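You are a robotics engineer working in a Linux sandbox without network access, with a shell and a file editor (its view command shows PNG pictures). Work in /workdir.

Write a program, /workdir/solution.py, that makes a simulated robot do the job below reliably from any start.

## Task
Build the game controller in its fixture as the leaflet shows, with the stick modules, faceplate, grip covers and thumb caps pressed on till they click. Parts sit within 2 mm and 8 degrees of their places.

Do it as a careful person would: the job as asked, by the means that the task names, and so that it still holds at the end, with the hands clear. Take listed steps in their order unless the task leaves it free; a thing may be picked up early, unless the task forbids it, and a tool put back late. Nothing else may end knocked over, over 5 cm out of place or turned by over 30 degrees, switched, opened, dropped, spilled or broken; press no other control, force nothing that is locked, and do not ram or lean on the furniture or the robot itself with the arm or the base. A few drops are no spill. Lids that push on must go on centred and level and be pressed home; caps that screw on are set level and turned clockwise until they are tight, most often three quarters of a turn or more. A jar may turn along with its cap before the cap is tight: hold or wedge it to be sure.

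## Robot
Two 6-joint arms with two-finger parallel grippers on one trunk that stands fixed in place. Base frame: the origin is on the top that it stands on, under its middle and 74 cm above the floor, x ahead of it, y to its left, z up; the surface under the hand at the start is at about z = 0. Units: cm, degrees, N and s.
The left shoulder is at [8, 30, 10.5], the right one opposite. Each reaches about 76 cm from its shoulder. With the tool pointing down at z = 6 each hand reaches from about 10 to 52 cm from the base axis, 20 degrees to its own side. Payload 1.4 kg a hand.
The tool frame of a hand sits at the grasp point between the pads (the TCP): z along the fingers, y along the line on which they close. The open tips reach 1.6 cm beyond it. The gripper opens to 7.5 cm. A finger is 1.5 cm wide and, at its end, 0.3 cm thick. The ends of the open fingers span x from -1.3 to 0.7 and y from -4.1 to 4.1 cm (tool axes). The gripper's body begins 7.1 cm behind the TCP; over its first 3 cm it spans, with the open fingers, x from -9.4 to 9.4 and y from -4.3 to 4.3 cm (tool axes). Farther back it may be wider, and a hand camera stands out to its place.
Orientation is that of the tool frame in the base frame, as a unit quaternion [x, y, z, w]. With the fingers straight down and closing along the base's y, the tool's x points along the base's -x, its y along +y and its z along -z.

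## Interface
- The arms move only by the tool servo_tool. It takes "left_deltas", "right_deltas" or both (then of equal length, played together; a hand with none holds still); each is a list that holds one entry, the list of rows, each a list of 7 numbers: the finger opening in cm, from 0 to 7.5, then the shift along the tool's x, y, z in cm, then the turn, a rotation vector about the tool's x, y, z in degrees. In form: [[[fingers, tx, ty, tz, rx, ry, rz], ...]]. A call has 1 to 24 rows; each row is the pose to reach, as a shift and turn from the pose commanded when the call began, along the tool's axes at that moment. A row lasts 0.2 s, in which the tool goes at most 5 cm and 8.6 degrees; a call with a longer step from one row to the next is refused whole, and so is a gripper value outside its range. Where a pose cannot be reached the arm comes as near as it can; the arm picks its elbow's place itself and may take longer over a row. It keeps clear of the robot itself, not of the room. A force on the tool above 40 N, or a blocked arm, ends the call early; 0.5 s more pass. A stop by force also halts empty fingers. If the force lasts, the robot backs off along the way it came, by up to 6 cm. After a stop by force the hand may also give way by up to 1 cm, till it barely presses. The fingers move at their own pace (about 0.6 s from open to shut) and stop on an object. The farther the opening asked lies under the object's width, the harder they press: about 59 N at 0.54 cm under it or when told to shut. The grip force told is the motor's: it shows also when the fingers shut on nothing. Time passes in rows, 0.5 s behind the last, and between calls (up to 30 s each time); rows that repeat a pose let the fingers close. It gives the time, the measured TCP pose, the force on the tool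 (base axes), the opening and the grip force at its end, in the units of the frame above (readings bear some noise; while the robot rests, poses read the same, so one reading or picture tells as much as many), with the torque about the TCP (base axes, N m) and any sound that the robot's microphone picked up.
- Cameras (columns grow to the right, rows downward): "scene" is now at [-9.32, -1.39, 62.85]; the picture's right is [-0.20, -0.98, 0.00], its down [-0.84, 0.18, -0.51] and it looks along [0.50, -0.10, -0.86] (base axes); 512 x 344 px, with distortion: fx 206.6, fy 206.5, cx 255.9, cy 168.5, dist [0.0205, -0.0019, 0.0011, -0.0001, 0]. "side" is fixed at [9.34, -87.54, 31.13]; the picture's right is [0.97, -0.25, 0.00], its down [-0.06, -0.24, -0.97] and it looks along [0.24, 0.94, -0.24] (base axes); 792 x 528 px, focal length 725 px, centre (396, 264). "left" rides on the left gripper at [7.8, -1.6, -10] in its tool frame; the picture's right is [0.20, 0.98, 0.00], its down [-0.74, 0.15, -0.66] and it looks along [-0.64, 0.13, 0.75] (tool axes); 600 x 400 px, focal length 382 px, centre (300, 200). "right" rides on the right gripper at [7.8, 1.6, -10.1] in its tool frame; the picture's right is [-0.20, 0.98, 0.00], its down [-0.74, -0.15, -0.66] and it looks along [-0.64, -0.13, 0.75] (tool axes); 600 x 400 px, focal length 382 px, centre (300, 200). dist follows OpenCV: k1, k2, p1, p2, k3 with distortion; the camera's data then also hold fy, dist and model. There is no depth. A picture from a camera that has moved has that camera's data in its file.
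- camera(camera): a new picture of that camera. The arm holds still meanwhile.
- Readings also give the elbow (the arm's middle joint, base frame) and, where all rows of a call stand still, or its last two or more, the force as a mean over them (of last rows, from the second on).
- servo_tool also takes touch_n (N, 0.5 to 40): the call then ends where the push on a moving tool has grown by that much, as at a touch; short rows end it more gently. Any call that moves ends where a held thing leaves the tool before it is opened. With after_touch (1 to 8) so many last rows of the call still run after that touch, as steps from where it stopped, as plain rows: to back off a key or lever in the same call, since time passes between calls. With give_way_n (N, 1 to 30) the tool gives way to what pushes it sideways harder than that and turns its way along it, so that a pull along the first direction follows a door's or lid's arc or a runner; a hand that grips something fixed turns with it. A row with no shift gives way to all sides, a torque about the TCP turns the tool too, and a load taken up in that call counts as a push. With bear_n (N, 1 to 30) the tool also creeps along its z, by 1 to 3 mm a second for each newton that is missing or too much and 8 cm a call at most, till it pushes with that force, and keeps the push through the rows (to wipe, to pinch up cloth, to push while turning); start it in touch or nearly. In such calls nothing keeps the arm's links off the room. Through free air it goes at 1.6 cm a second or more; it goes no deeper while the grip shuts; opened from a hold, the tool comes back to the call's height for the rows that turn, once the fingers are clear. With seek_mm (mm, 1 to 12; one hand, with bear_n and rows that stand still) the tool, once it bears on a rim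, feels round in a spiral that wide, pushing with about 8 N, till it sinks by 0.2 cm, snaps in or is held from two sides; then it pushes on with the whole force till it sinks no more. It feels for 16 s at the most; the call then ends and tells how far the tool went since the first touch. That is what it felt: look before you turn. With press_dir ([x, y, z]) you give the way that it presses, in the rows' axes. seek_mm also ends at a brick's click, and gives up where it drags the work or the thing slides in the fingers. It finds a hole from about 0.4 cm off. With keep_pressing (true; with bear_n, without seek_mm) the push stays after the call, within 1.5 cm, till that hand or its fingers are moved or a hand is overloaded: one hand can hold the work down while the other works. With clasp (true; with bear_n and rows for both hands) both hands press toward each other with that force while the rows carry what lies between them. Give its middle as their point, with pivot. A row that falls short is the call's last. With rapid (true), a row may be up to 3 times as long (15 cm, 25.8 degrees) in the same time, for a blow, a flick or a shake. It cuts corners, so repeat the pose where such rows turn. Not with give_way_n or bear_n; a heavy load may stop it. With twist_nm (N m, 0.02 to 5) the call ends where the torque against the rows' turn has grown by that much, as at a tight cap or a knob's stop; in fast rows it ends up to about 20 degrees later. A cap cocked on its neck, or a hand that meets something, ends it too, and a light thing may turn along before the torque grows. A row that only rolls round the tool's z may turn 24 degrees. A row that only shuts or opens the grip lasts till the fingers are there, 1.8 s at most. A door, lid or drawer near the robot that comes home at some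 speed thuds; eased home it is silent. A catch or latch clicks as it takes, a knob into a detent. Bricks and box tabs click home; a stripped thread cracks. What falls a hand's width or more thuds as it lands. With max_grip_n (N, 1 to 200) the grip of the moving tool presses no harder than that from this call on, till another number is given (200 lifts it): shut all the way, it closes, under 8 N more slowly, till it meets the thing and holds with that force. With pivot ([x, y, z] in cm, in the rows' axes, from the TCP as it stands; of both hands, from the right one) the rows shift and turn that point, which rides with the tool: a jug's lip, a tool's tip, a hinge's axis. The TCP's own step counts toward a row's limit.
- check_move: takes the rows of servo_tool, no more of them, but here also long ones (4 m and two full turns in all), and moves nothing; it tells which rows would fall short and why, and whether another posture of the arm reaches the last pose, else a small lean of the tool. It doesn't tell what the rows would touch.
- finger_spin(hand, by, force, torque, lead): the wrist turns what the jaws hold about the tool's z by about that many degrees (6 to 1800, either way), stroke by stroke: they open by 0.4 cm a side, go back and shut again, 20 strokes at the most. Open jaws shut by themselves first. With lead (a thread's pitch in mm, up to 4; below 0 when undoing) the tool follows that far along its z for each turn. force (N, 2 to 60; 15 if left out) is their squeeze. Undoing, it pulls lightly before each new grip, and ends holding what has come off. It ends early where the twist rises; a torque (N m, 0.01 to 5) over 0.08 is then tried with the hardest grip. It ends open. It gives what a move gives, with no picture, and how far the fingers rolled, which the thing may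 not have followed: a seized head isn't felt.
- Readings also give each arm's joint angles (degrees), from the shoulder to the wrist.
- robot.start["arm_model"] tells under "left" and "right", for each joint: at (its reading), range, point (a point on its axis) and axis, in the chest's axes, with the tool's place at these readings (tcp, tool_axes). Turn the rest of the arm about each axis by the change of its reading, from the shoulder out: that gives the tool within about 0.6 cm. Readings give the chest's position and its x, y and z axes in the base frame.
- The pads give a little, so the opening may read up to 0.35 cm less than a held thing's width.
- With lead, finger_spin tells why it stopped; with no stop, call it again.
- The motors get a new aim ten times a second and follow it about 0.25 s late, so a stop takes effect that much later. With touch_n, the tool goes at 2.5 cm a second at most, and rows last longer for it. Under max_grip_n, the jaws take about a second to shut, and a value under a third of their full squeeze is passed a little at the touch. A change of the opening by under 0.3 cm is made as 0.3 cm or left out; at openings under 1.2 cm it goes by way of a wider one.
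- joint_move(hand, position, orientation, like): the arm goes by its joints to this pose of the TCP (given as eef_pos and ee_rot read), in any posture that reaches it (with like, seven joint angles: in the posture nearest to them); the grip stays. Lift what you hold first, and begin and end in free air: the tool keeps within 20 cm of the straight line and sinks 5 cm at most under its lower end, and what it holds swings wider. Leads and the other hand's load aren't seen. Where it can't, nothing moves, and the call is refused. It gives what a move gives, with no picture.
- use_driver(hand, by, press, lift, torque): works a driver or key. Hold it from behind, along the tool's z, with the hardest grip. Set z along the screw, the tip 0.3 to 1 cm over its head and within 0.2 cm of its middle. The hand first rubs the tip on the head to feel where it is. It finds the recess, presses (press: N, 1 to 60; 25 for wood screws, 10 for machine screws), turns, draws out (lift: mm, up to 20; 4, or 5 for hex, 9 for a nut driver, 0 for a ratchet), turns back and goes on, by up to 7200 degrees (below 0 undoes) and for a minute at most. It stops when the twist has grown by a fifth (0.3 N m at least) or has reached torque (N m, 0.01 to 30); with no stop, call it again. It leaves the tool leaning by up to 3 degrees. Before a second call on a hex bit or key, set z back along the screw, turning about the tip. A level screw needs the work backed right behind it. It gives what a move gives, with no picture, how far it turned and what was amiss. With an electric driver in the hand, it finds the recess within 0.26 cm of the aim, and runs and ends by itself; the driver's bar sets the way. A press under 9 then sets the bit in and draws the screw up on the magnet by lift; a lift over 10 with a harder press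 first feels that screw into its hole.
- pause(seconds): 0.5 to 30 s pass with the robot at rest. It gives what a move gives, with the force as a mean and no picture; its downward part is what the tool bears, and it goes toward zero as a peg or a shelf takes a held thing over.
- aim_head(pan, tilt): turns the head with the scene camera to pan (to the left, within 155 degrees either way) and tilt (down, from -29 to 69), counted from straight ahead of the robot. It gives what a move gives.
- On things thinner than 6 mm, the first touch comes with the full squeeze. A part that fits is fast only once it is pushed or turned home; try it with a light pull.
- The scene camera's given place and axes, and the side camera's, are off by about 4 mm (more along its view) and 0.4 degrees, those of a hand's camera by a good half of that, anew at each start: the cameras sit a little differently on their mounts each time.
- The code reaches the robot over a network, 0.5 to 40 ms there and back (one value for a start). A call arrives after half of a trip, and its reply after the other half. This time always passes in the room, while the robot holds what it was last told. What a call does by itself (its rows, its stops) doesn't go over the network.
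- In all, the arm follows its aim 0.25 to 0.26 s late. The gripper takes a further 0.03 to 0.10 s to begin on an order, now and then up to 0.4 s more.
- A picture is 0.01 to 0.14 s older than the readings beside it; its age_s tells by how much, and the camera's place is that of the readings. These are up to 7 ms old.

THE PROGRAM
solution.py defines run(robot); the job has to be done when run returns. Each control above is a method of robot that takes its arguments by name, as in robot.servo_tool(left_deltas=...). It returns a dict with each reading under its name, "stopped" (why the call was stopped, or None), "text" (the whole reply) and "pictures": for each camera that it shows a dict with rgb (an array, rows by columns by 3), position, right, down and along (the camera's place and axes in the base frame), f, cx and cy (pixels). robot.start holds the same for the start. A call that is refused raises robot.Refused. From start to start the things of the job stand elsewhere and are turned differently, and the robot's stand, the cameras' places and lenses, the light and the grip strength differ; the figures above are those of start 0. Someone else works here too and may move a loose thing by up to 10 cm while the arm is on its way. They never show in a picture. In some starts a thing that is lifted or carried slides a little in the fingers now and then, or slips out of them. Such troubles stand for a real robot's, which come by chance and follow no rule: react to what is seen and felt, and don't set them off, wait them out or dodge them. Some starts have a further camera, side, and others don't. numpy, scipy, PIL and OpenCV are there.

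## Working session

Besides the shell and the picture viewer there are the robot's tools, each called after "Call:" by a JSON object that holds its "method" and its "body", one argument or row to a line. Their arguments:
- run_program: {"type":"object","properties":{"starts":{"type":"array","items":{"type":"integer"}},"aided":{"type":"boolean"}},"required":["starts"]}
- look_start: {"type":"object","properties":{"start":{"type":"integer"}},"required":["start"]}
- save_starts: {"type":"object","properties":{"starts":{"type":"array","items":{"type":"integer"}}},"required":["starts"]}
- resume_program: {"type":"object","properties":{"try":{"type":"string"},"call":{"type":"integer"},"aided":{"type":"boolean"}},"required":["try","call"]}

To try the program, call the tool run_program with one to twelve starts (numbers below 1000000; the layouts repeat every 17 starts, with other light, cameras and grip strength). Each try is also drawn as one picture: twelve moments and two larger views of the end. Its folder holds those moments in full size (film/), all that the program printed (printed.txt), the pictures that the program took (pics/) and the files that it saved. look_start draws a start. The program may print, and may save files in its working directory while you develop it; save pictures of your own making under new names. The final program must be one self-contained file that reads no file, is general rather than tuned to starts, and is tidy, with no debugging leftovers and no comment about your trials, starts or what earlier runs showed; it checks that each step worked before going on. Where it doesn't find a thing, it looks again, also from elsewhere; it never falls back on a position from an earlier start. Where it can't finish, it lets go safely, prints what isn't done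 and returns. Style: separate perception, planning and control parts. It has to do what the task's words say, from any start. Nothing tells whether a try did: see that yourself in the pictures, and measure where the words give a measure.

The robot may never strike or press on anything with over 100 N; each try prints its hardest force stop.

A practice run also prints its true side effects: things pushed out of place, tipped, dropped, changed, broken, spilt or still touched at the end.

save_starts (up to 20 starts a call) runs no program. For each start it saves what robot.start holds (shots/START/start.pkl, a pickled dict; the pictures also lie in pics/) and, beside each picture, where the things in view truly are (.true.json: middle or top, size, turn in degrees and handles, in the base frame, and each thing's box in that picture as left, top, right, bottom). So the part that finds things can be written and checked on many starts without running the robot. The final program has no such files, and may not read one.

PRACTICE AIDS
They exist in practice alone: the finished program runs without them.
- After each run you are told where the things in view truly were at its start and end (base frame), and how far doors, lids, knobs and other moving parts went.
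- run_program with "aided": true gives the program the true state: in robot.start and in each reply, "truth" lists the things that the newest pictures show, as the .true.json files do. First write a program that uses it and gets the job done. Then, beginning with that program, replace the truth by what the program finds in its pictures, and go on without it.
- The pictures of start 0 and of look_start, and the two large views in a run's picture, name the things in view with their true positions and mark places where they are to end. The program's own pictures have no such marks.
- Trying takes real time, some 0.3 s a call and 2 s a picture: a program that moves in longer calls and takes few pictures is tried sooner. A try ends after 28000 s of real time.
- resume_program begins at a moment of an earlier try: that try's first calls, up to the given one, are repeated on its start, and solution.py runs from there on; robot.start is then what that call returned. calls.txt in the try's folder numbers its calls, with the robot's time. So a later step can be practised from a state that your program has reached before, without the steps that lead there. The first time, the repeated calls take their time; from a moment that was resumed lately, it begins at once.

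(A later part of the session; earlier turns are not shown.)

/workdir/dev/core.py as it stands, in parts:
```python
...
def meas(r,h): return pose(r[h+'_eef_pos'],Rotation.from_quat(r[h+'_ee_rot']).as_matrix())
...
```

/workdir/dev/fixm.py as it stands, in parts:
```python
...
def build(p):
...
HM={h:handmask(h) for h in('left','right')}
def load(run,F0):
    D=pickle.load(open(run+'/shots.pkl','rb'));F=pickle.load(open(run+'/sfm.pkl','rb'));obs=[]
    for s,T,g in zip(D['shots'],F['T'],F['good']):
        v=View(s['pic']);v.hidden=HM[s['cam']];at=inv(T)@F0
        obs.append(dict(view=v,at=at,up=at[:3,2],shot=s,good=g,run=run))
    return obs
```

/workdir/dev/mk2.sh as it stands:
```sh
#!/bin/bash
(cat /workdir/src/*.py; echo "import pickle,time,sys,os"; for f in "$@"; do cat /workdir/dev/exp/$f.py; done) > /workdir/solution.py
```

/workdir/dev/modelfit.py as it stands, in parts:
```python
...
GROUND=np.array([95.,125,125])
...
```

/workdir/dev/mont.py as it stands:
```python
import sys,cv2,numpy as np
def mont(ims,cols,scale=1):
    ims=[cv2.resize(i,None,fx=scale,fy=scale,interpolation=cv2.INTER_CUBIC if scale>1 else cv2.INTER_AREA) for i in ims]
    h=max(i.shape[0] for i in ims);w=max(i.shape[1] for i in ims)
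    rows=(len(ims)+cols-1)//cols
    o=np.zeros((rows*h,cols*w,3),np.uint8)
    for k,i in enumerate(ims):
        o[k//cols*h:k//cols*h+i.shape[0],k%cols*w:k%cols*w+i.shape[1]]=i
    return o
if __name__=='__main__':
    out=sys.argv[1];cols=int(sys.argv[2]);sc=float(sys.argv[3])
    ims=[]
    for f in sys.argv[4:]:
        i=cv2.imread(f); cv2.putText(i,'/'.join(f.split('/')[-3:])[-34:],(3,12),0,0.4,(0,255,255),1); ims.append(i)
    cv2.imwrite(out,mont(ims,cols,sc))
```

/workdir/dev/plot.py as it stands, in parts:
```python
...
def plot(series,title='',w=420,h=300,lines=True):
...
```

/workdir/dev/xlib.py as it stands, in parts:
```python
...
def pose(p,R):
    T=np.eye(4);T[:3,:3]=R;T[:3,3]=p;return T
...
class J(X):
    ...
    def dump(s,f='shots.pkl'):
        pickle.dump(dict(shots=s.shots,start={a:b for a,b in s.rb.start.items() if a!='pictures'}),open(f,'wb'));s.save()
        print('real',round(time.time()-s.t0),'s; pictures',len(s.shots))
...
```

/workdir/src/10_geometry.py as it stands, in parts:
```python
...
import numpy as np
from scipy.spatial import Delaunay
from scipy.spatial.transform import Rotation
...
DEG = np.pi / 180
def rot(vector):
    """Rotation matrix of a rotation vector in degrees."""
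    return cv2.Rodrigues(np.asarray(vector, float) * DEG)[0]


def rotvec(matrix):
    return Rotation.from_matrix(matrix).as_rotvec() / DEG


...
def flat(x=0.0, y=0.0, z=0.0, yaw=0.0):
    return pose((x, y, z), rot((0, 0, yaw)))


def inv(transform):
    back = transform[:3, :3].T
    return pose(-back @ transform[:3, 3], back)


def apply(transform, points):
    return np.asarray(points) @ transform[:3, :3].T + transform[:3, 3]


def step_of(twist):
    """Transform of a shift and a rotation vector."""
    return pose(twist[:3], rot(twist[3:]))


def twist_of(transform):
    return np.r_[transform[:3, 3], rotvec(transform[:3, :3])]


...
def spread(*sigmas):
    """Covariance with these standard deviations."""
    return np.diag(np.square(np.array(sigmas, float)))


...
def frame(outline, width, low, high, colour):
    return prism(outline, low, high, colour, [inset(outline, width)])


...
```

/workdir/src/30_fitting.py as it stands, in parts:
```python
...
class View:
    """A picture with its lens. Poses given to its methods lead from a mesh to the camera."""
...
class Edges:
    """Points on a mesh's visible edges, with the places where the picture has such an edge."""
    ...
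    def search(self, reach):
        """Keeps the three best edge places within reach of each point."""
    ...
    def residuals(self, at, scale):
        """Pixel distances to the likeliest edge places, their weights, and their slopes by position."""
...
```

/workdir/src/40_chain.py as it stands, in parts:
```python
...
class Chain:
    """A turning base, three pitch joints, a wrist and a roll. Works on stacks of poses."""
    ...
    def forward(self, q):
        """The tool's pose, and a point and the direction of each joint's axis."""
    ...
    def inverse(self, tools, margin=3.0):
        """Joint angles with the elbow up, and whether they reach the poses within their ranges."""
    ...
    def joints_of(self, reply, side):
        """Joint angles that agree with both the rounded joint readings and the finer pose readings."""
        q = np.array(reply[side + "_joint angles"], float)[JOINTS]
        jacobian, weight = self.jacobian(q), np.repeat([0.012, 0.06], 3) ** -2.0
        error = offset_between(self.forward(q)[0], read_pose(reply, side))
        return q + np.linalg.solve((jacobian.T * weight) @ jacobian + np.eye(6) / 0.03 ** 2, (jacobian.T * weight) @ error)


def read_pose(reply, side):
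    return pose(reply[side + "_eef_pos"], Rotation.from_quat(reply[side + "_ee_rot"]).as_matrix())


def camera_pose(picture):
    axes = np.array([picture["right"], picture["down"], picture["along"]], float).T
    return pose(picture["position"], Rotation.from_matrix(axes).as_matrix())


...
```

Call:
{"method": "run_program", "body": {
  "starts": [9]
}}

```text
start 9: the program ran to its end; ended at 2 s after 660 calls; force stops 0; side effects: none; picture: runs/011_start9/film.png
truly, at the start (base frame, cm): battery pack middle [44.7, 8.5, 0.5], turned 56.0 degrees; main circuit board middle [42.4, 25.4, 1.8], turned -97.0 degrees; rumble motor middle [18.3, 31.0, 0.7], turned -59.0 degrees; shoulder button middle [24.0, 43.4, 0.8], turned 178.0 degrees; rumble motor middle [29.0, 26.4, 1.1], turned -160.0 degrees; shoulder button middle [40.1, -0.2, 0.8], turned 77.0 degrees; yellow face button middle [30.7, -8.3, 0.9], turned 177.0 degrees; red face button middle [11.6, -16.9, 0.9], turned -111.0 degrees; blue face button middle [49.9, 6.4, 0.9], turned 180.0 degrees; green face button middle [15.2, -21.6, 0.9], turned 133.0 degrees; direction pad middle [44.2, 1.5, 1.0], turned -96.0 degrees; centre button middle [33.2, -33.5, 0.8], turned 87.0 degrees; white faceplate middle [40.9, -19.2, 1.5], turned -90.0 degrees; orange stick module middle [17.9, 0.9, 1.1], turned 166.0 degrees; orange thumb cap middle [29.9, -18.4, 1.3], turned -32.0 degrees; left grip cover middle [32.7, 19.4, 1.4], turned 70.0 degrees
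truly, at the end (base frame, cm): battery pack middle [44.7, 8.5, 0.5], turned 56.0 degrees; main circuit board middle [42.4, 25.4, 1.8], turned -97.0 degrees; rumble motor middle [18.3, 31.0, 0.7], turned -59.0 degrees; shoulder button middle [24.0, 43.4, 0.8], turned 178.0 degrees; rumble motor middle [29.0, 26.4, 1.1], turned -160.0 degrees; shoulder button middle [40.1, -0.2, 0.8], turned 77.0 degrees; yellow face button middle [30.7, -8.3, 0.9], turned 177.0 degrees; red face button middle [11.6, -16.9, 0.9], turned -111.0 degrees; blue face button middle [49.9, 6.4, 0.9], turned 180.0 degrees; green face button middle [15.2, -21.6, 0.9], turned 133.0 degrees; direction pad middle [44.2, 1.5, 1.0], turned -96.0 degrees; centre button middle [33.2, -33.5, 0.8], turned 87.0 degrees; white faceplate middle [40.9, -19.2, 1.5], turned -90.0 degrees; orange stick module middle [17.9, 0.9, 1.1], turned 166.0 degrees; orange thumb cap middle [29.9, -18.4, 1.3], turned -32.0 degrees; left grip cover middle [32.7, 19.4, 1.4], turned 70.0 degrees
42.884429931640625
```

```bash
cd /workdir/dev && cat > a8.py <<'EOF'
from core import *
from plot import plot
import collections
L=pickle.load(open('../runs/011_start9/L.pkl','rb'))
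c=collections.Counter(re.sub(r'-?[\d.]+','#',l[3]) for l in L)
for k,v in c.most_common(8): print(v,repr(k))
bad=np.array(['body' in l[3] for l in L]);good=np.array(['short' not in l[3] and 'body' not in l[3] for l in L]);T=np.array([l[1] for l in L]);Q=np.array([l[2] for l in L]);sg=np.array([1 if l[0]=='left' else -1 for l in L])
r=np.hypot(T[:,0,3]-6,T[:,1,3]-30*sg);a=r<22.1
ims=[plot([(r[m&a],Q[m&a,2]) for m in(bad,~bad)],'r vs J3',450,400,False),plot([(r[m&a],Q[m&a,5]) for m in(bad,~bad)],'r vs J6',450,400,False),plot([(T[m,1,3]*sg[m],T[m,0,3]) for m in(bad,~bad)],'xy',450,400,False),plot([(r[m&a],T[m&a,2,3]) for m in(bad,~bad)],'r z',450,400,False)]
cv2.imwrite('v/a.png',mont(ims,4))
EOF
python3 a8.py
```

```text
352 'every row is in reach'
71 "left hand would fall short: row # (row #: the arm would meet the robot's body; short by # cm and # degrees; no clear posture reaches the last pose from here)"
63 "right hand would fall short: row # (row #: the arm would meet the robot's body; short by # cm and # degrees; no clear posture reaches the last pose from here)"
60 "left hand would fall short: row # (row #: the arm would meet the robot's body; short by # cm and # degrees; no clear posture reaches the last pose from here; it does with the tool turned by [#, #, #] degrees about the base axes)"
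57 "right hand would fall short: row # (row #: the arm would meet the robot's body; short by # cm and # degrees; no clear posture reaches the last pose from here; it does with the tool turned by [#, #, #] degrees about the base axes)"
11 'right hand would fall short: row # (row #: joint # at its end (# is at the shoulder); short by # cm and # degrees; no clear posture reaches the last pose from here; it does with the tool turned by [#, #, #] degrees about the base axes)'
11 'right hand would fall short: row # (row #: joint # at its end (# is at the shoulder); short by # cm and # degrees; another posture of the arm reaches the last pose)'
10 'right hand would fall short: row # (row #: joint # at its end (# is at the shoulder); short by # cm and # degrees; no clear posture reaches the last pose from here)'
```

View /workdir/dev/v/a.png

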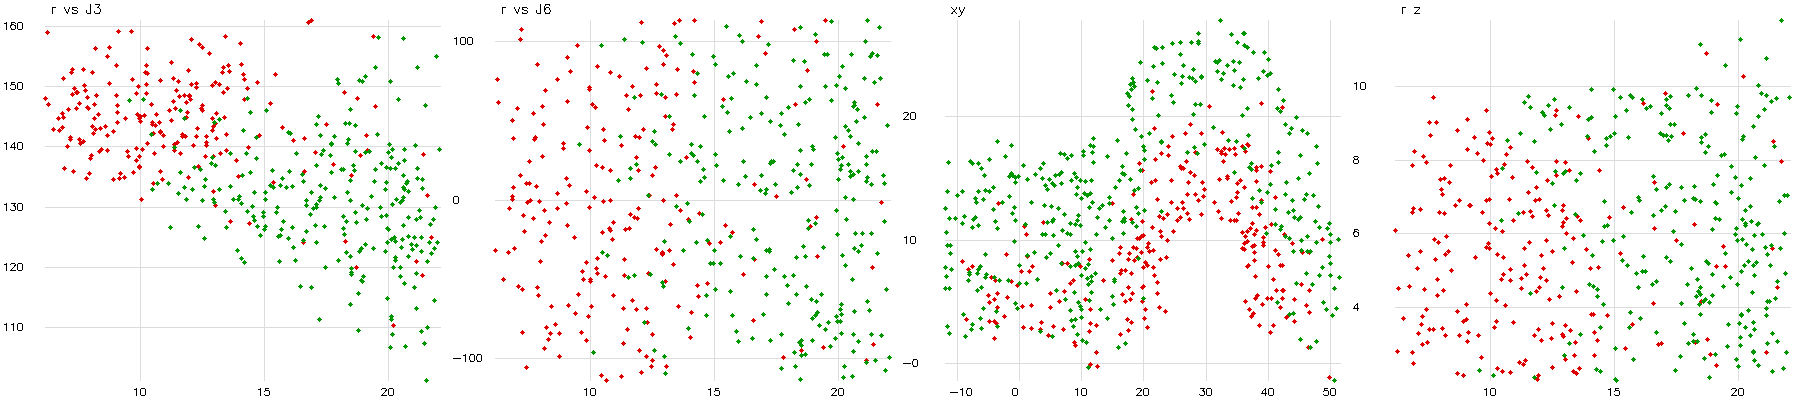

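```bash
cd /workdir/dev && cat >> a8.py <<'EOF'
body=np.array([(x,y,z) for x in(-9.4,-4.5,.7) for y in(-3.6,0,3.6) for z in(-6,-9)]+[(0,y,1.5) for y in(-1.5,1.5)]+[(-4.5,0,-16)])
def dist(P,c):
    return np.hypot(P[...,0]-c[:,None,0],P[...,1]-c[:,None,1]).min(1)
PB=np.array([apply(t,body) for t in T]);PC=np.array([apply(t,[[9,-1.6*s,-11]]) for t,s in zip(T,sg)])
own=np.c_[6+0*sg,30*sg];post=0*own;a=(r<22.1)&(np.abs(T[:,1,3])>14);b=np.abs(T[:,1,3])<12
jl=np.array(['at its end' in l[3] for l in L])
ims=[plot([(dist(PB,own)[m&a],dist(PC,own)[m&a]) for m in(bad,~bad)],'own body vs cam',600,500,False),plot([(dist(PB,post)[m&b],dist(PC,post)[m&b]) for m in(bad,~bad)],'post body vs cam',600,500,False)]
m=a&bad&(dist(PB,own)>11)&(dist(PC,own)>8)
for i in np.flatnonzero(m)[:12]: print(T[i,:3,3],Q[i],L[i][3][60:150])
cv2.imwrite('v/a.png',mont(ims,2))
EOF
python3 a8.py | tail -12
```

```text
63 "right hand would fall short: row # (row #: the arm would meet the robot's body; short by # cm and # degrees; no clear posture reaches the last pose from here)"
60 "left hand would fall short: row # (row #: the arm would meet the robot's body; short by # cm and # degrees; no clear posture reaches the last pose from here; it does with the tool turned by [#, #, #] degrees about the base axes)"
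57 "right hand would fall short: row # (row #: the arm would meet the robot's body; short by # cm and # degrees; no clear posture reaches the last pose from here; it does with the tool turned by [#, #, #] degrees about the base axes)"
11 'right hand would fall short: row # (row #: joint # at its end (# is at the shoulder); short by # cm and # degrees; no clear posture reaches the last pose from here; it does with the tool turned by [#, #, #] degrees about the base axes)'
11 'right hand would fall short: row # (row #: joint # at its end (# is at the shoulder); short by # cm and # degrees; another posture of the arm reaches the last pose)'
10 'right hand would fall short: row # (row #: joint # at its end (# is at the shoulder); short by # cm and # degrees; no clear posture reaches the last pose from here)'
[  5.921 -46.621   7.388] [-97.264 -26.948 135.944  59.636  73.912 -37.697] t the robot's body; short by 13.2 cm and 21.0 degrees; another posture of the arm reaches 
[  7.564 -17.065   2.571] [ 88.177   5.68  130.234  69.681  82.211 -51.384] t the robot's body; short by 7.4 cm and 29.0 degrees; no clear posture reaches the last po
[ -1.153 -49.882   2.765] [ -99.799    8.373  121.058   71.269   87.764 -100.91 ] t the robot's body; short by 11.3 cm and 5.0 degrees; another posture of the arm reaches t
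[  6.404 -45.341   6.726] [-106.083  -18.578  134.106   68.534   87.557   63.44 ] t the robot's body; short by 3.7 cm and 16.0 degrees; no clear posture reaches the last po
[  9.738 -43.838   5.07 ] [-32.527  -5.166 139.844  69.209 111.492 -60.531] t the robot's body; short by 3.1 cm and 4.0 degrees; no clear posture reaches the last pos
[  7.498 -16.447   6.353] [103.807  -0.053 127.6    72.895 104.57   -6.781] t the robot's body; short by 6.1 cm and 19.0 degrees; no clear posture reaches the last po
```

View /workdir/dev/v/a.png

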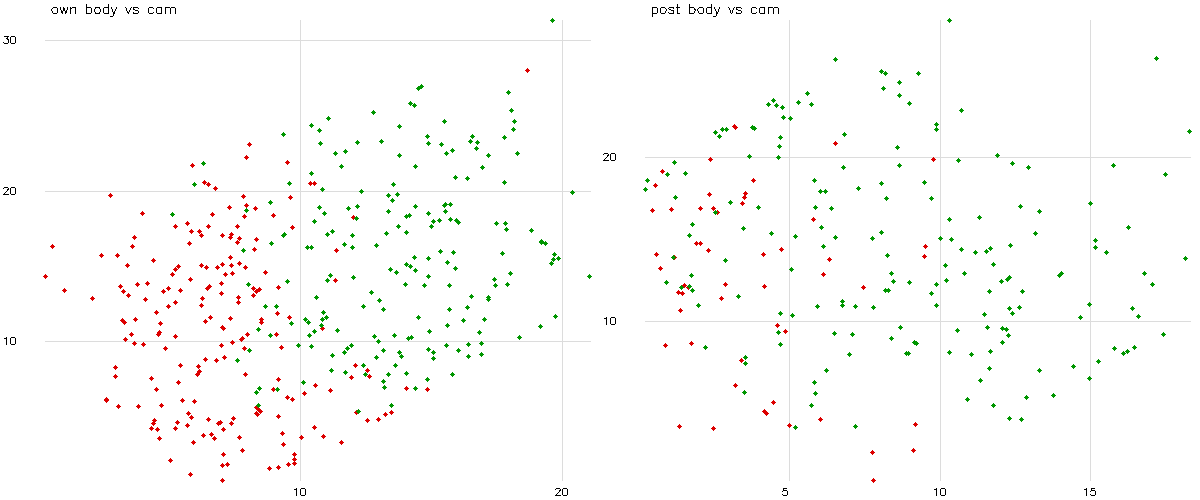

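```bash
cd /workdir/dev && cat > cal2.py <<'EOF'
from core import *
from scipy.optimize import least_squares
O=pickle.load(open('poses.pkl','rb'))
def torques(C,q):
    T,P,A=C.forward(q);W=T[...,:3,:3]@[-4.46,0,-10.]+T[...,:3,3]
    ms=[(1,1.2,(P[...,1,:]+P[...,2,:])/2),(2,1.,(P[...,2,:]+P[...,3,:])/2),(3,.45,(P[...,3,:]+P[...,4,:])/2),(5,.9,W)]
    tau=np.zeros(q.shape)
    for last,m,c in ms:
        t=(np.cross(c[...,None,:]-P,[0,0,-.0981*m])*A).sum(-1);t[...,last+1:]=0;tau+=t
    return tau
def fit(run,pri,show=True):
    run=f'/workdir/runs/006_start{run}';st=pickle.load(open(run+'/shots.pkl','rb'))['start'];D=[]
    for h in('right','left'):
        C=Chain(st['arm_model'][h],pose(st['chest position']));ob=[o for o in O if o['run']==run and o['cam']==h and o['sup']>.6]
        Q=np.array([C.joints_of(o['r'],h) for o in ob]);TC=np.mean([twist_of(inv(meas(o['r'],h))@o['T0']) for o in ob],0)
        lag=np.array([o['qc'][h] for o in ob])-Q
        D.append((C,Q,step_of(TC),np.tanh((lag-np.median(lag,0)*0)/[.2,.6,.5,.4,.4,.4]),torques(C,Q),np.array([o['at'] for o in ob])));F0=(ob[0]['T0']@ob[0]['at'])[:3,3]
    n=len(pri)
    def res(x,full=False):
        F=flat(x[0],x[1],0,x[2]);R=[]
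        for k,(C,Q,TC,S,tau,at) in enumerate(D):
            p=x[4+n*k:][:n]*pri
            qq=Q+p[6:12]+S*p[12:18]+tau*p[18:24]+np.sin(Q*DEG)*p[30:36]+np.cos(Q*DEG)*p[36:42]
            B=flat(6,-30+60*k)@step_of(p[:6])@flat(-6,30-60*k);T=B@C.forward(qq)[0]
            A=at.copy();A[:,:3,3]*=1+x[3]*.01
            Tm=F@np.linalg.inv(A)@inv(TC@step_of(p[24:30]))
            R.append(np.c_[Tm[:,:3,3]-T[:,:3,3],rotvec(Tm[:,:3,:3]@T[:,:3,:3].transpose(0,2,1))])
        R=np.vstack(R)
        return R if full else np.r_[(R/[.04,.04,.04,.12,.12,.12]).ravel(),x[3:]]
    s=least_squares(res,np.r_[F0[:2],np.zeros(2+2*n)],loss='soft_l1',f_scale=2);x=s.x
    print(run[-6:],'F',x[:4],'res',res(x,True).std(0),'cost',round(s.cost))
    if show:
        for k in(0,1):
            p=x[4+n*k:][:n]*pri
            print('   ',*[f'{nm} {np.round(p[i*6:i*6+6],2)}' for i,nm in enumerate(['base','off','back','sag','he','sin','cos']) if pri[i*6:i*6+6].any()])
z=[0]*6
V=dict(off=z+[2]*6+z+z+[.25]*6+z+z,back=z+[2]*6+[.2]*6+z+[.25]*6+z+z,sag=z+[2]*6+[.2]*6+[0,.2,.2,1,1,0]+[.25]*6+z+z,base=[.5]*5+[0]+[2]*6+[.2]*6+[0,.2,.2,1,1,0]+[.25]*6+z+z,
 harm=[.5]*5+[0]+[2]*6+[.2]*6+[0,.2,.2,1,1,0]+[.25]*6+[.7]*12)
for k,v in V.items():
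    print(k)
    for r in(0,6,9): fit(r,np.array(v,float),k in('sag','base','harm'))
EOF
python3 cal2.py
```

```text
off
start0 F [30.517 -5.962  0.276 -0.367] res [0.076 0.073 0.084 0.189 0.201 0.217] cost 603
start6 F [31.802  3.115 -1.892  0.068] res [0.077 0.075 0.065 0.172 0.173 0.218] cost 528
start9 F [31.594  3.353 -1.573 -0.259] res [0.086 0.086 0.073 0.181 0.145 0.187] cost 561
back
start0 F [30.611 -5.891  0.343 -0.62 ] res [0.051 0.044 0.073 0.165 0.143 0.136] cost 348
start6 F [31.827  3.118 -1.964 -0.42 ] res [0.045 0.045 0.065 0.153 0.146 0.126] cost 313
start9 F [31.626  3.367 -1.482 -0.766] res [0.056 0.054 0.068 0.155 0.123 0.132] cost 338
sag
start0 F [30.634 -5.96   0.329 -0.865] res [0.044 0.04  0.065 0.112 0.112 0.136] cost 269
    off [ 0.2  -0.25 -1.22  0.43  0.06 -0.47] back [-0.19 -0.13 -0.06 -0.08 -0.12 -0.09] sag [-0.    0.08  0.49  0.39  0.43  0.  ] he [ 0.04 -0.16 -0.01 -0.17 -0.05 -0.07]
    off [-0.2   0.7  -0.76  1.99  0.98  1.26] back [-0.18 -0.09 -0.05 -0.06 -0.12 -0.12] sag [ 0.    0.02  0.19  0.71  0.5  -0.  ] he [ 0.34 -0.14 -0.27  0.08  0.01 -0.1 ]
start6 F [31.863  3.145 -1.882 -0.658] res [0.045 0.042 0.06  0.122 0.13  0.127] cost 270
    off [-2.37  0.02 -1.04  0.73 -0.14  0.11] back [-0.16 -0.04 -0.02 -0.06 -0.07 -0.11] sag [ 0.    0.04  0.41  0.44  0.34 -0.  ] he [ 0.04 -0.07 -0.21 -0.5  -0.17 -0.16]
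    off [ 2.41  0.13 -0.81 -3.27  2.54  1.75] back [-0.18 -0.05 -0.04 -0.06 -0.1  -0.06] sag [-0.    0.03  0.16  0.35 -0.04  0.  ] he [ 0.01  0.3  -0.19  0.05 -0.23 -0.25]
start9 F [31.549  3.386 -1.461 -0.831] res [0.053 0.044 0.06  0.134 0.096 0.135] cost 279
    off [-1.44 -0.26 -0.25  0.87  0.53  1.31] back [-0.2  -0.09 -0.08 -0.09 -0.07 -0.03] sag [-0.    0.05  0.28  0.18  0.76  0.  ] he [ 0.37 -0.    0.16 -0.16 -0.05 -0.11]
    off [ 1.16 -0.59 -0.22 -2.52 -0.25 -0.26] back [-0.17 -0.07 -0.05 -0.05 -0.09 -0.06] sag [-0.    0.07  0.16  0.61  0.28 -0.  ] he [-0.02 -0.03 -0.3  -0.07  0.2   0.18]
base
start0 F [30.222 -5.897  0.208 -1.105] res [0.034 0.032 0.029 0.086 0.112 0.079] cost 144
    base [ 0.   -0.06 -0.06 -0.27 -1.34  0.  ] off [ 0.05  0.56  1.2   0.43 -0.99 -0.44] back [-0.19 -0.08 -0.05 -0.08 -0.13 -0.1 ] sag [ 0.    0.05  0.01  0.64  0.93 -0.  ] he [ 0.04 -0.16  0.05 -0.16 -0.03 -0.05]
    base [-0.    0.06 -0.38  0.02 -0.74  0.  ] off [-0.07  0.53  0.28  2.43  0.41  1.32] back [-0.19 -0.09 -0.04 -0.06 -0.12 -0.12] sag [-0.    0.04 -0.03  0.87  0.98  0.  ] he [ 0.35 -0.09 -0.25  0.07 -0.01 -0.12]
start6 F [31.474  3.251 -1.669 -0.919] res [0.038 0.038 0.024 0.115 0.123 0.097] cost 175
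    base [ 0.22  0.04 -0.4  -0.04 -1.13 -0.  ] off [-2.13 -0.09  0.29  1.16 -0.94  0.18] back [-0.17 -0.07 -0.03 -0.07 -0.08 -0.09] sag [-0.    0.07  0.15  0.54  0.89  0.  ] he [ 0.01 -0.01 -0.19 -0.45 -0.12 -0.11]
    base [-0.22 -0.04 -0.09 -0.28 -0.73  0.  ] off [ 2.25  0.53  0.14 -3.11  2.23  1.84] back [-0.18 -0.04 -0.05 -0.07 -0.11 -0.07] sag [ 0.    0.04 -0.03  0.56  0.7  -0.  ] he [ 0.02  0.27 -0.09  0.04 -0.24 -0.26]
start9 F [31.133  3.501 -1.311 -1.125] res [0.036 0.039 0.023 0.107 0.084 0.084] cost 145
    base [ 0.14 -0.08 -0.66 -0.15 -0.99 -0.  ] off [-1.16 -0.19  0.42  1.84 -0.3   1.5 ] back [-0.19 -0.06 -0.02 -0.05 -0.07 -0.05] sag [ 0.    0.07 -0.01  0.55  1.01  0.  ] he [ 0.35  0.08  0.16 -0.16 -0.07 -0.12]
    base [-0.14  0.08 -0.17 -0.32 -0.99  0.  ] off [ 1.11  0.24  0.6  -2.17 -0.7  -0.11] back [-0.18 -0.05 -0.04 -0.05 -0.11 -0.06] sag [-0.    0.06 -0.06  0.83  1.07  0.  ] he [-0.01 -0.07 -0.19 -0.1   0.18  0.16]
harm
start0 F [30.264 -5.996  0.141 -0.851] res [0.032 0.029 0.028 0.078 0.106 0.07 ] cost 131
    base [ 0.01 -0.12 -0.07 -0.23 -1.35  0.  ] off [-0.16  0.46  0.68 -0.6  -0.91 -0.5 ] back [-0.19 -0.08 -0.05 -0.07 -0.13 -0.11] sag [-0.    0.06  0.02  0.69  0.41  0.  ] he [ 0.04 -0.21  0.06 -0.16 -0.03 -0.05] sin [ 0.24  0.17  0.27  1.18 -0.05  0.05] cos [-0.03  0.01 -0.23  0.45  0.35  0.05]
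    base [-0.01  0.12 -0.03  0.03 -0.72  0.  ] off [-0.11  0.31  0.57  0.76  0.36  1.45] back [-0.19 -0.08 -0.03 -0.06 -0.13 -0.14] sag [-0.    0.07 -0.03  1.35  0.4   0.  ] he [ 0.35 -0.11 -0.28  0.08 -0.01 -0.12] sin [ 0.02  0.05 -0.12  1.25  0.06 -0.09] cos [ 0.17  0.39 -0.3  -0.24  0.33 -0.18]
start6 F [31.448  3.276 -1.625 -0.995] res [0.037 0.035 0.024 0.109 0.109 0.092] cost 163
    base [ 0.24  0.07 -0.4   0.01 -1.13  0.  ] off [-2.15 -0.35  0.36  0.01 -0.51  0.14] back [-0.17 -0.07 -0.03 -0.06 -0.08 -0.1 ] sag [-0.    0.12  0.11  0.69  0.45 -0.  ] he [ 0.02 -0.01 -0.17 -0.46 -0.12 -0.11] sin [ 0.09 -0.4   0.2   1.01 -0.42  0.1 ] cos [0.02 0.02 0.12 0.44 0.28 0.03]
    base [-0.24 -0.07 -0.38 -0.27 -0.71 -0.  ] off [ 2.77 -0.09 -0.23 -3.56  1.92  1.82] back [-0.18 -0.04 -0.04 -0.06 -0.11 -0.08] sag [-0.    0.06 -0.01  0.02  0.29  0.  ] he [ 0.01  0.27 -0.08  0.05 -0.25 -0.27] sin [-0.34 -0.04 -0.11  0.72  0.33  0.02] cos [-0.48  0.26  0.13  1.21  0.22  0.01]
start9 F [31.132  3.499 -1.305 -1.153] res [0.035 0.037 0.023 0.104 0.079 0.08 ] cost 137
    base [ 0.15 -0.07 -0.56 -0.12 -1.    0.  ] off [-1.32  0.32  0.6   0.77 -0.23  1.48] back [-0.19 -0.07 -0.02 -0.05 -0.06 -0.06] sag [-0.    0.02  0.04  0.46  0.44 -0.  ] he [ 0.36  0.07  0.16 -0.15 -0.07 -0.11] sin [ 0.11  0.12 -0.23  0.76 -0.06  0.05] cos [ 0.11 -0.14  0.09  0.45  0.37 -0.01]
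    base [-0.15  0.07 -0.2  -0.33 -0.99 -0.  ] off [ 1.06  0.09  0.29 -3.59 -0.3  -0.08] back [-0.18 -0.05 -0.03 -0.05 -0.11 -0.06] sag [-0.    0.06 -0.02  0.85  0.48  0.  ] he [-0.01 -0.07 -0.19 -0.09  0.18  0.16] sin [ 0.04  0.05  0.1   1.39 -0.39 -0.03] cos [ 0.04  0.13 -0.    0.61  0.36 -0.02]
```

```bash
cd /workdir/dev && cat f4.py; cat > cal3.py <<'EOF'
from fixm import *
from scipy.optimize import least_squares
Z=pickle.load(open('fix4.pkl','rb'));p=Z[0] if isinstance(Z,(tuple,list)) else Z['p'];mesh=build(p)
O=pickle.load(open('poses.pkl','rb'));print(O[0].keys())
for run in(0,6,9):
    R=f'/workdir/runs/006_start{run}';S=pickle.load(open(R+'/shots.pkl','rb'))['shots'];ob=[o for o in O if o['run']==R]
    for h in('left','right'):
        A=np.zeros((6,6));b=np.zeros(6)
        for s,o in zip(S,ob):
            if s['cam']!=h or o['sup']<.6: continue
            v=View(s['pic']);v.hidden=HM[h];at=o['at'];E=Edges(v,mesh,at,[],at[:3,2],GROUND,3.);E.search(3);d,w,sl=E.residuals(at,1.)
            J=np.c_[sl,np.cross(E.points,sl)*DEG];u=(E.pixels-v.centre);r2=(u**2).sum(1)/v.f**2;n=E.normal
            Jp=np.c_[(u*n).sum(1)*.01,(u*n).sum(1)*r2*.01,u[:,1]*n[:,1]*.01,n,u[:,1]*n[:,0]*.01]
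            Hi=np.linalg.inv((J.T*w)@J);B=(J.T*w)@Jp;A+=(Jp.T*w)@Jp-B.T@Hi@B;b+=(Jp.T*w)@d-B.T@Hi@((J.T*w)@d)
        print(run,h,s['pic']['f'],'f%,k1%,fy%,cx,cy,skew',-np.linalg.solve(A,b),.3*np.sqrt(np.diag(np.linalg.inv(A))))
EOF
python3 cal3.py
```

```text
from fixm import *
p,ats=pickle.load(open('fix3.pkl','rb'))
dz=.2
for k in ('pz','rim','floor','nz','bz','pinz','pint','kz','fz','lz','gf','cz'): p[k]+=dz
p.update(cx1=-1.5,gf=2.05,rx0=4.86);p.pop('q2x');p.pop('q2y')
obs=sum([load(f'/workdir/runs/006_start{run}',np.eye(4)) for run in(9,0,6)],[])
for o,a in zip(obs,ats): o['at']=a@flat(z=-dz)
free=[k for k in p if k not in('sy','sx0','ga0','ga1','scx','scy','scr','gcx','gcy','gr','rx0','pz','pb')]
p=fit_model(build,p,free,obs,3,(3,1.5,1.))
pickle.dump((p,[(o['at']) for o in obs]),open('/workdir/dev/fix4.pkl','wb'))
pickle.dump([dict(at=o['at'],sup=o['E'].support(o['at']),H=o['E'].equations(o['at'],1)[0],r=o['shot']['r'],qc=o['shot']['qc'],cam=o['shot']['cam'],T0=camT(o['shot']['pic']),run=o['run']) for o in obs],open('poses.pkl','wb'))
dict_keys(['at', 'sup', 'H', 'r', 'qc', 'cam', 'T0', 'run'])
0 left 381.8 f%,k1%,fy%,cx,cy,skew [-0.235 -0.087 -0.267 -0.238  1.164 -0.175] [0.031 0.017 0.015 0.065 0.161 0.014]
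0 right 381.8 f%,k1%,fy%,cx,cy,skew [-0.669 -0.158  0.069 -0.36  -2.278 -0.127] [0.031 0.016 0.013 0.063 0.148 0.013]
6 left 381.8 f%,k1%,fy%,cx,cy,skew [-0.561 -0.123  0.062 -0.256 -1.891 -0.018] [0.027 0.015 0.014 0.061 0.149 0.012]
6 right 381.8 f%,k1%,fy%,cx,cy,skew [-0.381 -0.027 -0.046 -0.128 -1.211 -0.153] [0.03  0.017 0.014 0.067 0.155 0.014]
9 left 381.8 f%,k1%,fy%,cx,cy,skew [-0.247 -0.173  0.004 -0.161  0.354 -0.11 ] [0.031 0.018 0.015 0.069 0.165 0.013]
9 right 381.8 f%,k1%,fy%,cx,cy,skew [ 0.089 -0.179 -0.196  0.042  1.797 -0.14 ] [0.031 0.015 0.015 0.065 0.158 0.013]
```

```bash
cd /workdir && cat >> src/40_chain.py <<'EOF'


class Calibration:
    """Turns joint readings into the true poses of tool and camera, learnt from sightings."""

    BACKLASH = np.array([0.18, 0.06, 0.04, 0.06, 0.10, 0.09])
    BACKLASH_WIDTH = np.array([0.2, 0.6, 0.5, 0.4, 0.4, 0.4])
    BASE, ZEROS, SAG, MOUNT = slice(0, 6), slice(6, 12), slice(12, 18), slice(18, 24)
    USUAL = np.r_[np.zeros(12), 0, 0.05, 0, 0.6, 0.9, 0, np.zeros(6)]
    SPREAD = np.r_[2, 2, 0.5, 1, 1, 1, np.full(6, 2.0), 0, 0.03, 0.08, 0.25, 0.15, 0, 0.04, 0.04, 0.04, 0.2, 0.2, 0.2]
    NOISE = np.array([0.04, 0.04, 0.03, 0.11, 0.11, 0.11])

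    def __init__(self, chain, mount):
        self.chain, self.mount = chain, mount
        self.values = self.USUAL.copy()
        self.sightings = []

    def weight_torques(self, q):
        tool, points, axes = self.chain.forward(q)
        middles = (points[..., 1:4, :] + points[..., 2:5, :]) / 2
        hand = tool[..., :3, :3] @ (-4.5, 0, -10) + tool[..., :3, 3]
        torques = np.zeros(np.shape(q))
        for carriers, newtons, centre in ((2, 12, middles[..., 0, :]), (3, 10, middles[..., 1, :]),
                                          (4, 4.5, middles[..., 2, :]), (6, 9, hand)):
            lever = (centre[..., None, :] - points) / 100
            torque = newtons * (lever[..., 0] * axes[..., 1] - lever[..., 1] * axes[..., 0])
            torques[..., :carriers] += torque[..., :carriers]
        return torques

    def base(self, values):
        foot = pose(self.chain.points[0])
        return foot @ step_of(values[self.BASE]) @ inv(foot)

    def tool(self, q, strain=0.0, values=None):
        """True tool pose at these readings; strain is by how much the aim lies beyond them."""
        values = self.values if values is None else values
        slack = self.BACKLASH * np.tanh(strain / self.BACKLASH_WIDTH)
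        true = q + values[self.ZEROS] + values[self.SAG] * self.weight_torques(q) - slack
        return self.base(values) @ self.chain.forward(true)[0]

    def camera(self, values=None):
        """The camera's pose in the tool frame."""
        return self.mount @ step_of((self.values if values is None else values)[self.MOUNT])

    def joints(self, tools, margin=4.0):
        """Readings at which the tool truly has these poses, and whether they can be reached."""
        true, reached = self.chain.inverse(inv(self.base(self.values)) @ tools, -10)
        q = true - self.values[self.ZEROS] - self.values[self.SAG] * self.weight_torques(true)
        return q, reached & ((q > self.chain.low + margin) & (q < self.chain.high - margin)).all(-1)

    def learn(self, q, strain, camera, covariance):
        """Notes a true camera pose, with its covariance in the camera's own axes."""
        whitening = np.linalg.cholesky(np.linalg.inv(covariance + spread(*self.NOISE))).T
        self.sightings = self.sightings[:30] + self.sightings[30:][-40:] + [(q, strain, inv(camera), whitening)]

    def solve(self):
        q, strain, seen, whitening = (np.array(column) for column in zip(*self.sightings))
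        free = self.SPREAD > 0

        def values_of(x):
            values = self.USUAL.copy()
            values[free] += x * self.SPREAD[free]
            return values

        def residuals(x):
            values = values_of(x)
            error = seen @ self.tool(q, strain, values) @ self.camera(values)
            error = np.c_[error[:, :3, 3], rotvec(error[:, :3, :3])]
            return np.r_[(whitening @ error[..., None]).ravel(), x]

        start = (self.values - self.USUAL)[free] / self.SPREAD[free]
        result = least_squares(residuals, start, loss="soft_l1", f_scale=2.0, max_nfev=12)
        self.values = values_of(result.x)
        return np.abs(result.fun[:6 * len(q)]).reshape(-1, 6).max(1)
EOF
sed -i 's/^from scipy.spatial import Delaunay/from scipy.optimize import least_squares\nfrom scipy.spatial import Delaunay/' src/10_geometry.py
cat > src/60_arm.py <<'EOF'
# =====================================================================================
# Control, part 1: moving one soft arm whose joints stick and slip
# =====================================================================================


class Trouble(Exception):
    """A step did not go as planned."""


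class Arm:
    """Commands are made in joint space, where friction can be allowed for joint by joint."""

    DRAG = np.array([0.38, 1.05, 0.80, 0.55, 0.59, 0.55])
    BREAKAWAY = np.array([0.85, 1.6, 1.45, 0.85, 0.8, 0.85])
    YIELD = np.array([0.5, 0.55, 0.5, 0.3, 0.28, 0.28])

    def __init__(self, robot, side):
        start = robot.start
        self.robot, self.side = robot, side
        self.chain = Chain(start["arm_model"][side], pose(start["chest position"], np.array(start["chest axes"]).T))
        self.calibration = Calibration(self.chain, inv(read_pose(start, side)) @ camera_pose(start["pictures"][side]))
        self.bias = np.array([0.0, -0.1, -0.2, 0.1, 0.0, 0.0])
        self.breakaway = np.array([self.BREAKAWAY, self.BREAKAWAY])
        self.opening = float(start[side + "_grip_width"])
        self.read(start)
        self.aim = self.q.copy()

    def read(self, reply):
        self.reply = reply
        self.q = self.chain.joints_of(reply, self.side)
        self.width = reply[self.side + "_grip_width"]
        self.force = np.array(reply[self.side + "_contact_force"], float)

    def tool(self):
        return self.calibration.tool(self.q, self.strain())

    def strain(self):
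        return self.aim - self.q - self.bias

    def rest(self):
        """Makes the robot's own aim the pose that it has, so that rows can be counted from there."""
        target = self.chain.forward(self.q)[0]
        self.aim = self.q.copy()
        self.read(self.robot.joint_move(hand=self.side, position=target[:3, 3].tolist(),
                                        orientation=Rotation.from_matrix(target[:3, :3]).as_quat().tolist()))

    def rows(self, aims):
        steps = inv(self.chain.forward(self.aim)[0]) @ self.chain.forward(aims)[0]
        return np.c_[np.full(len(steps), self.opening), steps[:, :3, 3], rotvec(steps[:, :3, :3])].tolist()

    def send(self, aims, **options):
        """Plays joint aims, one a row, and returns the replies' text."""
        aims, text = np.array(aims), ""
        for first in range(0, len(aims), 24):
            part = aims[first:first + 24]
            self.read(self.robot.servo_tool(**{self.side + "_deltas": [self.rows(part)]}, rapid=True, **options))
            self.aim, text = part[-1], text + self.reply["text"]
        return text

    def follow(self, waypoints, speed=4.0, hold=1, drag=1.0):
        """Goes through joint waypoints, leading each joint by its friction, and ends unstrained."""
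        aims, q, sense = [], self.q, np.zeros(6)
        for goal in waypoints:
            tools = self.chain.forward(q + np.linspace(0, 1, 5)[:, None] * (goal - q))[0]
            length = np.linalg.norm(np.diff(tools[:, :3, 3], axis=0), axis=1).sum()
            count = int(1.3 * max(length / speed, np.abs(goal - q).max() / (2.5 * speed))) + 2
            share = np.linspace(0, 1, count + 1)
            path = q + (share - 0.6 * np.sin(2 * np.pi * share) / (2 * np.pi))[:, None] * (goal - q)
            for before, after in zip(path, path[1:]):
                sense = np.clip(sense + (after - before) / 0.15, -1, 1)
                aims.append(after + self.bias + drag * self.DRAG * sense)
            q = goal
        self.send(aims + aims[-1:] * hold + [q + self.bias])

    def nudge(self, change):
        """Small joint steps, made by a short pull beyond each joint's breakaway."""
        before, sense, moving = self.q, np.sign(change), change != 0
        way = (sense > 0).astype(int), np.arange(6)
        pull = sense * self.breakaway[way] + change / self.YIELD
        self.send([before + self.bias + pull, before + self.bias + change])
        missing = np.clip((change - (self.q - before)) * sense / self.YIELD, -0.3, 0.3)
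        self.breakaway[way] += np.where(moving, 0.35 * missing, 0)
        self.breakaway = np.clip(self.breakaway, 0.4 * self.BREAKAWAY, 2.2 * self.BREAKAWAY)
EOF
cat > dev/exp/e9.py <<'EOF'
def run(robot):
    rg=np.random.default_rng(0);L=[];t0=time.time()
    for h,sg in(('left',1),('right',-1)):
        a=Arm(robot,h);a.rest()
        T0=pose([30,sg*14,8],rot([0,0,-sg*30])@np.diag([-1.,1,-1]));q0=a.chain.inverse(T0)[0];a.follow([q0])
        for n in range(72):
            T=T0.copy();T[:3,3]+=rg.uniform(-1,1,3)*[4,4,2]*(1,.3)[n%2];T=T@step_of(np.r_[0,0,0,rg.uniform(-1,1,3)*(8,2)[n%2]]);q=a.chain.inverse(T)[0]
            k=n//2%6;hold,drag=[(0,1),(1,1),(2,1),(0,1.25),(1,1.25),(2,1.25)][k];b=a.q
            a.follow([q],(4,1)[n%2],hold,drag);L.append(('move',h,n%2,k,q-b,a.q-q))
            for i in range(2):
                d=np.clip(q-a.q,-.6,.6)*(rg.random(6)<.5);b=a.q;br=a.breakaway.copy();a.nudge(d);L.append(('nudge',h,d,a.q-b,br))
        a.follow([a.chain.inverse(pose([25,sg*30,12],np.diag([-1.,1,-1])))[0]])
    pickle.dump(L,open('L.pkl','wb'));print(time.time()-t0)
EOF
dev/mk2.sh e9
```

```text
(no output)
```

Call:
{"method": "run_program", "body": {
  "starts": [9,0]
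}}

```text
start 9: the program ran to its end; ended at 551 s after 438 calls; force stops 0; side effects: none; picture: runs/012_start9/film.png
truly, at the start (base frame, cm): battery pack middle [44.7, 8.5, 0.5], turned 56.0 degrees; main circuit board middle [42.4, 25.4, 1.8], turned -97.0 degrees; rumble motor middle [18.3, 31.0, 0.7], turned -59.0 degrees; shoulder button middle [24.0, 43.4, 0.8], turned 178.0 degrees; rumble motor middle [29.0, 26.4, 1.1], turned -160.0 degrees; shoulder button middle [40.1, -0.2, 0.8], turned 77.0 degrees; yellow face button middle [30.7, -8.3, 0.9], turned 177.0 degrees; red face button middle [11.6, -16.9, 0.9], turned -111.0 degrees; blue face button middle [49.9, 6.4, 0.9], turned 180.0 degrees; green face button middle [15.2, -21.6, 0.9], turned 133.0 degrees; direction pad middle [44.2, 1.5, 1.0], turned -96.0 degrees; centre button middle [33.2, -33.5, 0.8], turned 87.0 degrees; white faceplate middle [40.9, -19.2, 1.5], turned -90.0 degrees; orange stick module middle [17.9, 0.9, 1.1], turned 166.0 degrees; orange thumb cap middle [29.9, -18.4, 1.3], turned -32.0 degrees; left grip cover middle [32.7, 19.4, 1.4], turned 70.0 degrees
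truly, at the end (base frame, cm): battery pack middle [44.7, 8.5, 0.5], turned 56.0 degrees; main circuit board middle [42.4, 25.4, 1.8], turned -97.0 degrees; rumble motor middle [18.3, 31.0, 0.7], turned -59.0 degrees; shoulder button middle [24.0, 43.4, 0.8], turned 178.0 degrees; rumble motor middle [29.0, 26.4, 1.1], turned -160.0 degrees; shoulder button middle [40.1, -0.2, 0.8], turned 77.0 degrees; yellow face button middle [30.7, -8.3, 0.9], turned 177.0 degrees; red face button middle [11.6, -16.9, 0.9], turned -111.0 degrees; blue face button middle [49.9, 6.4, 0.9], turned 180.0 degrees; green face button middle [15.2, -21.6, 0.9], turned 133.0 degrees; direction pad middle [44.2, 1.5, 1.0], turned -96.0 degrees; centre button middle [33.2, -33.5, 0.8], turned 87.0 degrees; white faceplate middle [40.9, -19.2, 1.5], turned -90.0 degrees; orange stick module middle [17.9, 0.9, 1.1], turned 166.0 degrees; orange thumb cap middle [29.9, -18.4, 1.3], turned -32.0 degrees; left grip cover middle [32.7, 19.4, 1.4], turned 70.0 degrees
124.14606642723083

start 0: the program ran to its end; ended at 556 s after 438 calls; force stops 0; side effects: none; picture: runs/012_start0/film.png
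truly, at the start (base frame, cm): battery pack middle [43.4, -12.3, 0.5], turned -24.0 degrees; main circuit board middle [41.6, 17.2, 1.8], turned -90.0 degrees; rumble motor middle [19.7, 21.7, 0.7], turned 141.0 degrees; shoulder button middle [41.1, 28.2, 1.1], turned -147.0 degrees; rumble motor middle [26.4, 32.1, 0.7], turned 128.0 degrees; shoulder button middle [50.0, 6.1, 0.8], turned 97.0 degrees; yellow face button middle [42.1, -2.3, 0.9], turned -110.0 degrees; red face button middle [20.4, -33.1, 0.9], turned -147.0 degrees; blue face button middle [31.4, -22.1, 1.3], turned 135.0 degrees; green face button middle [30.3, -28.2, 1.3], turned 12.0 degrees; direction pad middle [43.0, -6.2, 1.0], turned 174.0 degrees; centre button middle [45.0, -17.5, 0.8], turned 21.0 degrees; white faceplate middle [40.9, -29.2, 1.5], turned -90.0 degrees; orange stick module middle [46.7, -0.8, 1.1], turned -163.0 degrees; orange thumb cap middle [18.0, -6.2, 0.9], turned 178.0 degrees; left grip cover middle [33.8, 20.7, 1.4], turned 116.0 degrees
truly, at the end (base frame, cm): battery pack middle [43.4, -12.3, 0.5], turned -24.0 degrees; main circuit board middle [41.6, 17.2, 1.8], turned -90.0 degrees; rumble motor middle [19.7, 21.7, 0.7], turned 141.0 degrees; shoulder button middle [41.1, 28.2, 1.1], turned -147.0 degrees; rumble motor middle [26.4, 32.1, 0.7], turned 128.0 degrees; shoulder button middle [50.0, 6.1, 0.8], turned 97.0 degrees; yellow face button middle [42.1, -2.3, 0.9], turned -110.0 degrees; red face button middle [20.4, -33.1, 0.9], turned -147.0 degrees; blue face button middle [31.4, -22.1, 1.3], turned 135.0 degrees; green face button middle [30.3, -28.2, 1.3], turned 12.0 degrees; direction pad middle [43.0, -6.2, 1.0], turned 174.0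 degrees; centre button middle [45.0, -17.5, 0.8], turned 21.0 degrees; white faceplate middle [40.9, -29.2, 1.5], turned -90.0 degrees; orange stick module middle [46.7, -0.8, 1.1], turned -163.0 degrees; orange thumb cap middle [18.0, -6.2, 0.9], turned 178.0 degrees; left grip cover middle [33.8, 20.7, 1.4], turned 116.0 degrees
125.72865009307861
```

```bash
cd /workdir/dev && cat > a9.py <<'EOF'
from core import *
from plot import plot
LL=[pickle.load(open(f'../runs/012_start{s}/L.pkl','rb')) for s in(0,9)];L=sum(LL,[])
for small in(0,1):
    for k in range(6):
        M=[l for l in L if l[0]=='move' and l[2]==small and l[3]==k];E=np.array([l[5] for l in M]);S=np.sign([l[4] for l in M])
        print(small,k,'rms',np.sqrt((E**2).mean(0)),'over',(E*S).mean(0))
for l0 in LL:
    for h in('left','right'):
        print(h,'mean',np.mean([l[5] for l in l0 if l[0]=='move' and l[1]==h],0),'br',[l[4] for l in l0 if l[0]=='nudge' and l[1]==h][-1].round(2).tolist())
N=[l for l in L if l[0]=='nudge'];D=np.array([l[2] for l in N]);G=np.array([l[3] for l in N])
print('moving err',[round((G-D)[D[:,j]!=0,j].std(),3) for j in range(6)],'still',[round(G[D[:,j]==0,j].std(),3) for j in range(6)])
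for j in range(6):
    m=D[:,j]==0;print(j,np.linalg.lstsq(np.c_[np.sign(D[m]),np.ones(m.sum())],G[m,j],rcond=None)[0])
cv2.imwrite('v/a.png',mont([plot([(D[:,j],G[:,j])],f'J{j+1}',300,330,False) for j in range(6)],6))
EOF
python3 a9.py
```

```text
0 0 rms [0.221 0.5   0.528 0.491 0.444 0.567] over [-0.188 -0.438 -0.482 -0.446 -0.391 -0.515]
0 1 rms [0.181 0.234 0.307 0.296 0.323 0.323] over [-0.125 -0.148 -0.235 -0.254 -0.278 -0.268]
0 2 rms [0.131 0.22  0.243 0.12  0.227 0.238] over [-0.105 -0.096 -0.122 -0.063 -0.196 -0.192]
0 3 rms [0.17  0.26  0.362 0.456 0.401 0.516] over [-0.121 -0.128 -0.265 -0.365 -0.335 -0.48 ]
0 4 rms [0.088 0.225 0.218 0.248 0.265 0.35 ] over [ 0.003  0.097 -0.014 -0.195 -0.202 -0.285]
0 5 rms [0.092 0.223 0.242 0.208 0.1   0.107] over [-0.007  0.129  0.016 -0.017 -0.004 -0.003]
1 0 rms [0.212 0.362 0.395 0.344 0.279 0.382] over [-0.187 -0.335 -0.337 -0.295 -0.241 -0.337]
1 1 rms [0.133 0.206 0.241 0.219 0.167 0.201] over [-0.119 -0.117 -0.123 -0.122 -0.129 -0.174]
1 2 rms [0.152 0.168 0.22  0.148 0.12  0.155] over [-0.114 -0.09  -0.109 -0.054 -0.077 -0.11 ]
1 3 rms [0.152 0.2   0.255 0.267 0.237 0.273] over [-0.118 -0.022 -0.11  -0.182 -0.146 -0.206]
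1 4 rms [0.114 0.149 0.211 0.15  0.103 0.181] over [-0.065  0.048 -0.052 -0.047 -0.023 -0.134]
1 5 rms [0.116 0.229 0.237 0.147 0.082 0.148] over [-0.065  0.145  0.113 -0.     0.017  0.079]
left mean [-0.002 -0.129  0.086  0.028 -0.013 -0.024] br [[0.71, 1.72, 1.41, 0.64, 0.57, 0.58], [0.65, 1.91, 1.28, 0.64, 0.56, 0.59]]
right mean [ 0.027 -0.011 -0.017  0.054 -0.008 -0.017] br [[0.87, 1.73, 1.32, 0.87, 0.89, 0.62], [0.75, 1.75, 1.05, 0.81, 0.7, 0.44]]
left mean [-0.055 -0.011 -0.014  0.106 -0.026 -0.05 ] br [[0.67, 1.92, 1.33, 0.76, 0.93, 0.47], [0.96, 1.46, 1.31, 0.49, 0.67, 0.4]]
right mean [-0.008 -0.011 -0.05   0.062 -0.025 -0.   ] br [[0.83, 1.81, 1.08, 0.54, 0.49, 0.73], [0.74, 1.73, 1.32, 0.47, 0.62, 0.34]]
moving err [np.float64(0.081), np.float64(0.118), np.float64(0.167), np.float64(0.144), np.float64(0.117), np.float64(0.148)] still [np.float64(0.072), np.float64(0.024), np.float64(0.024), np.float64(0.049), np.float64(0.047), np.float64(0.044)]
0 [ 0.     0.004  0.011  0.005 -0.004 -0.014 -0.001]
1 [-0.    -0.     0.005 -0.004 -0.002  0.001 -0.002]
2 [ 0.002  0.001  0.    -0.001 -0.     0.    -0.007]
3 [-0.003  0.006  0.017 -0.    -0.005 -0.005  0.009]
4 [-0.006  0.004 -0.007 -0.     0.    -0.012 -0.005]
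5 [-0.006 -0.002 -0.004  0.006  0.001  0.    -0.005]
```

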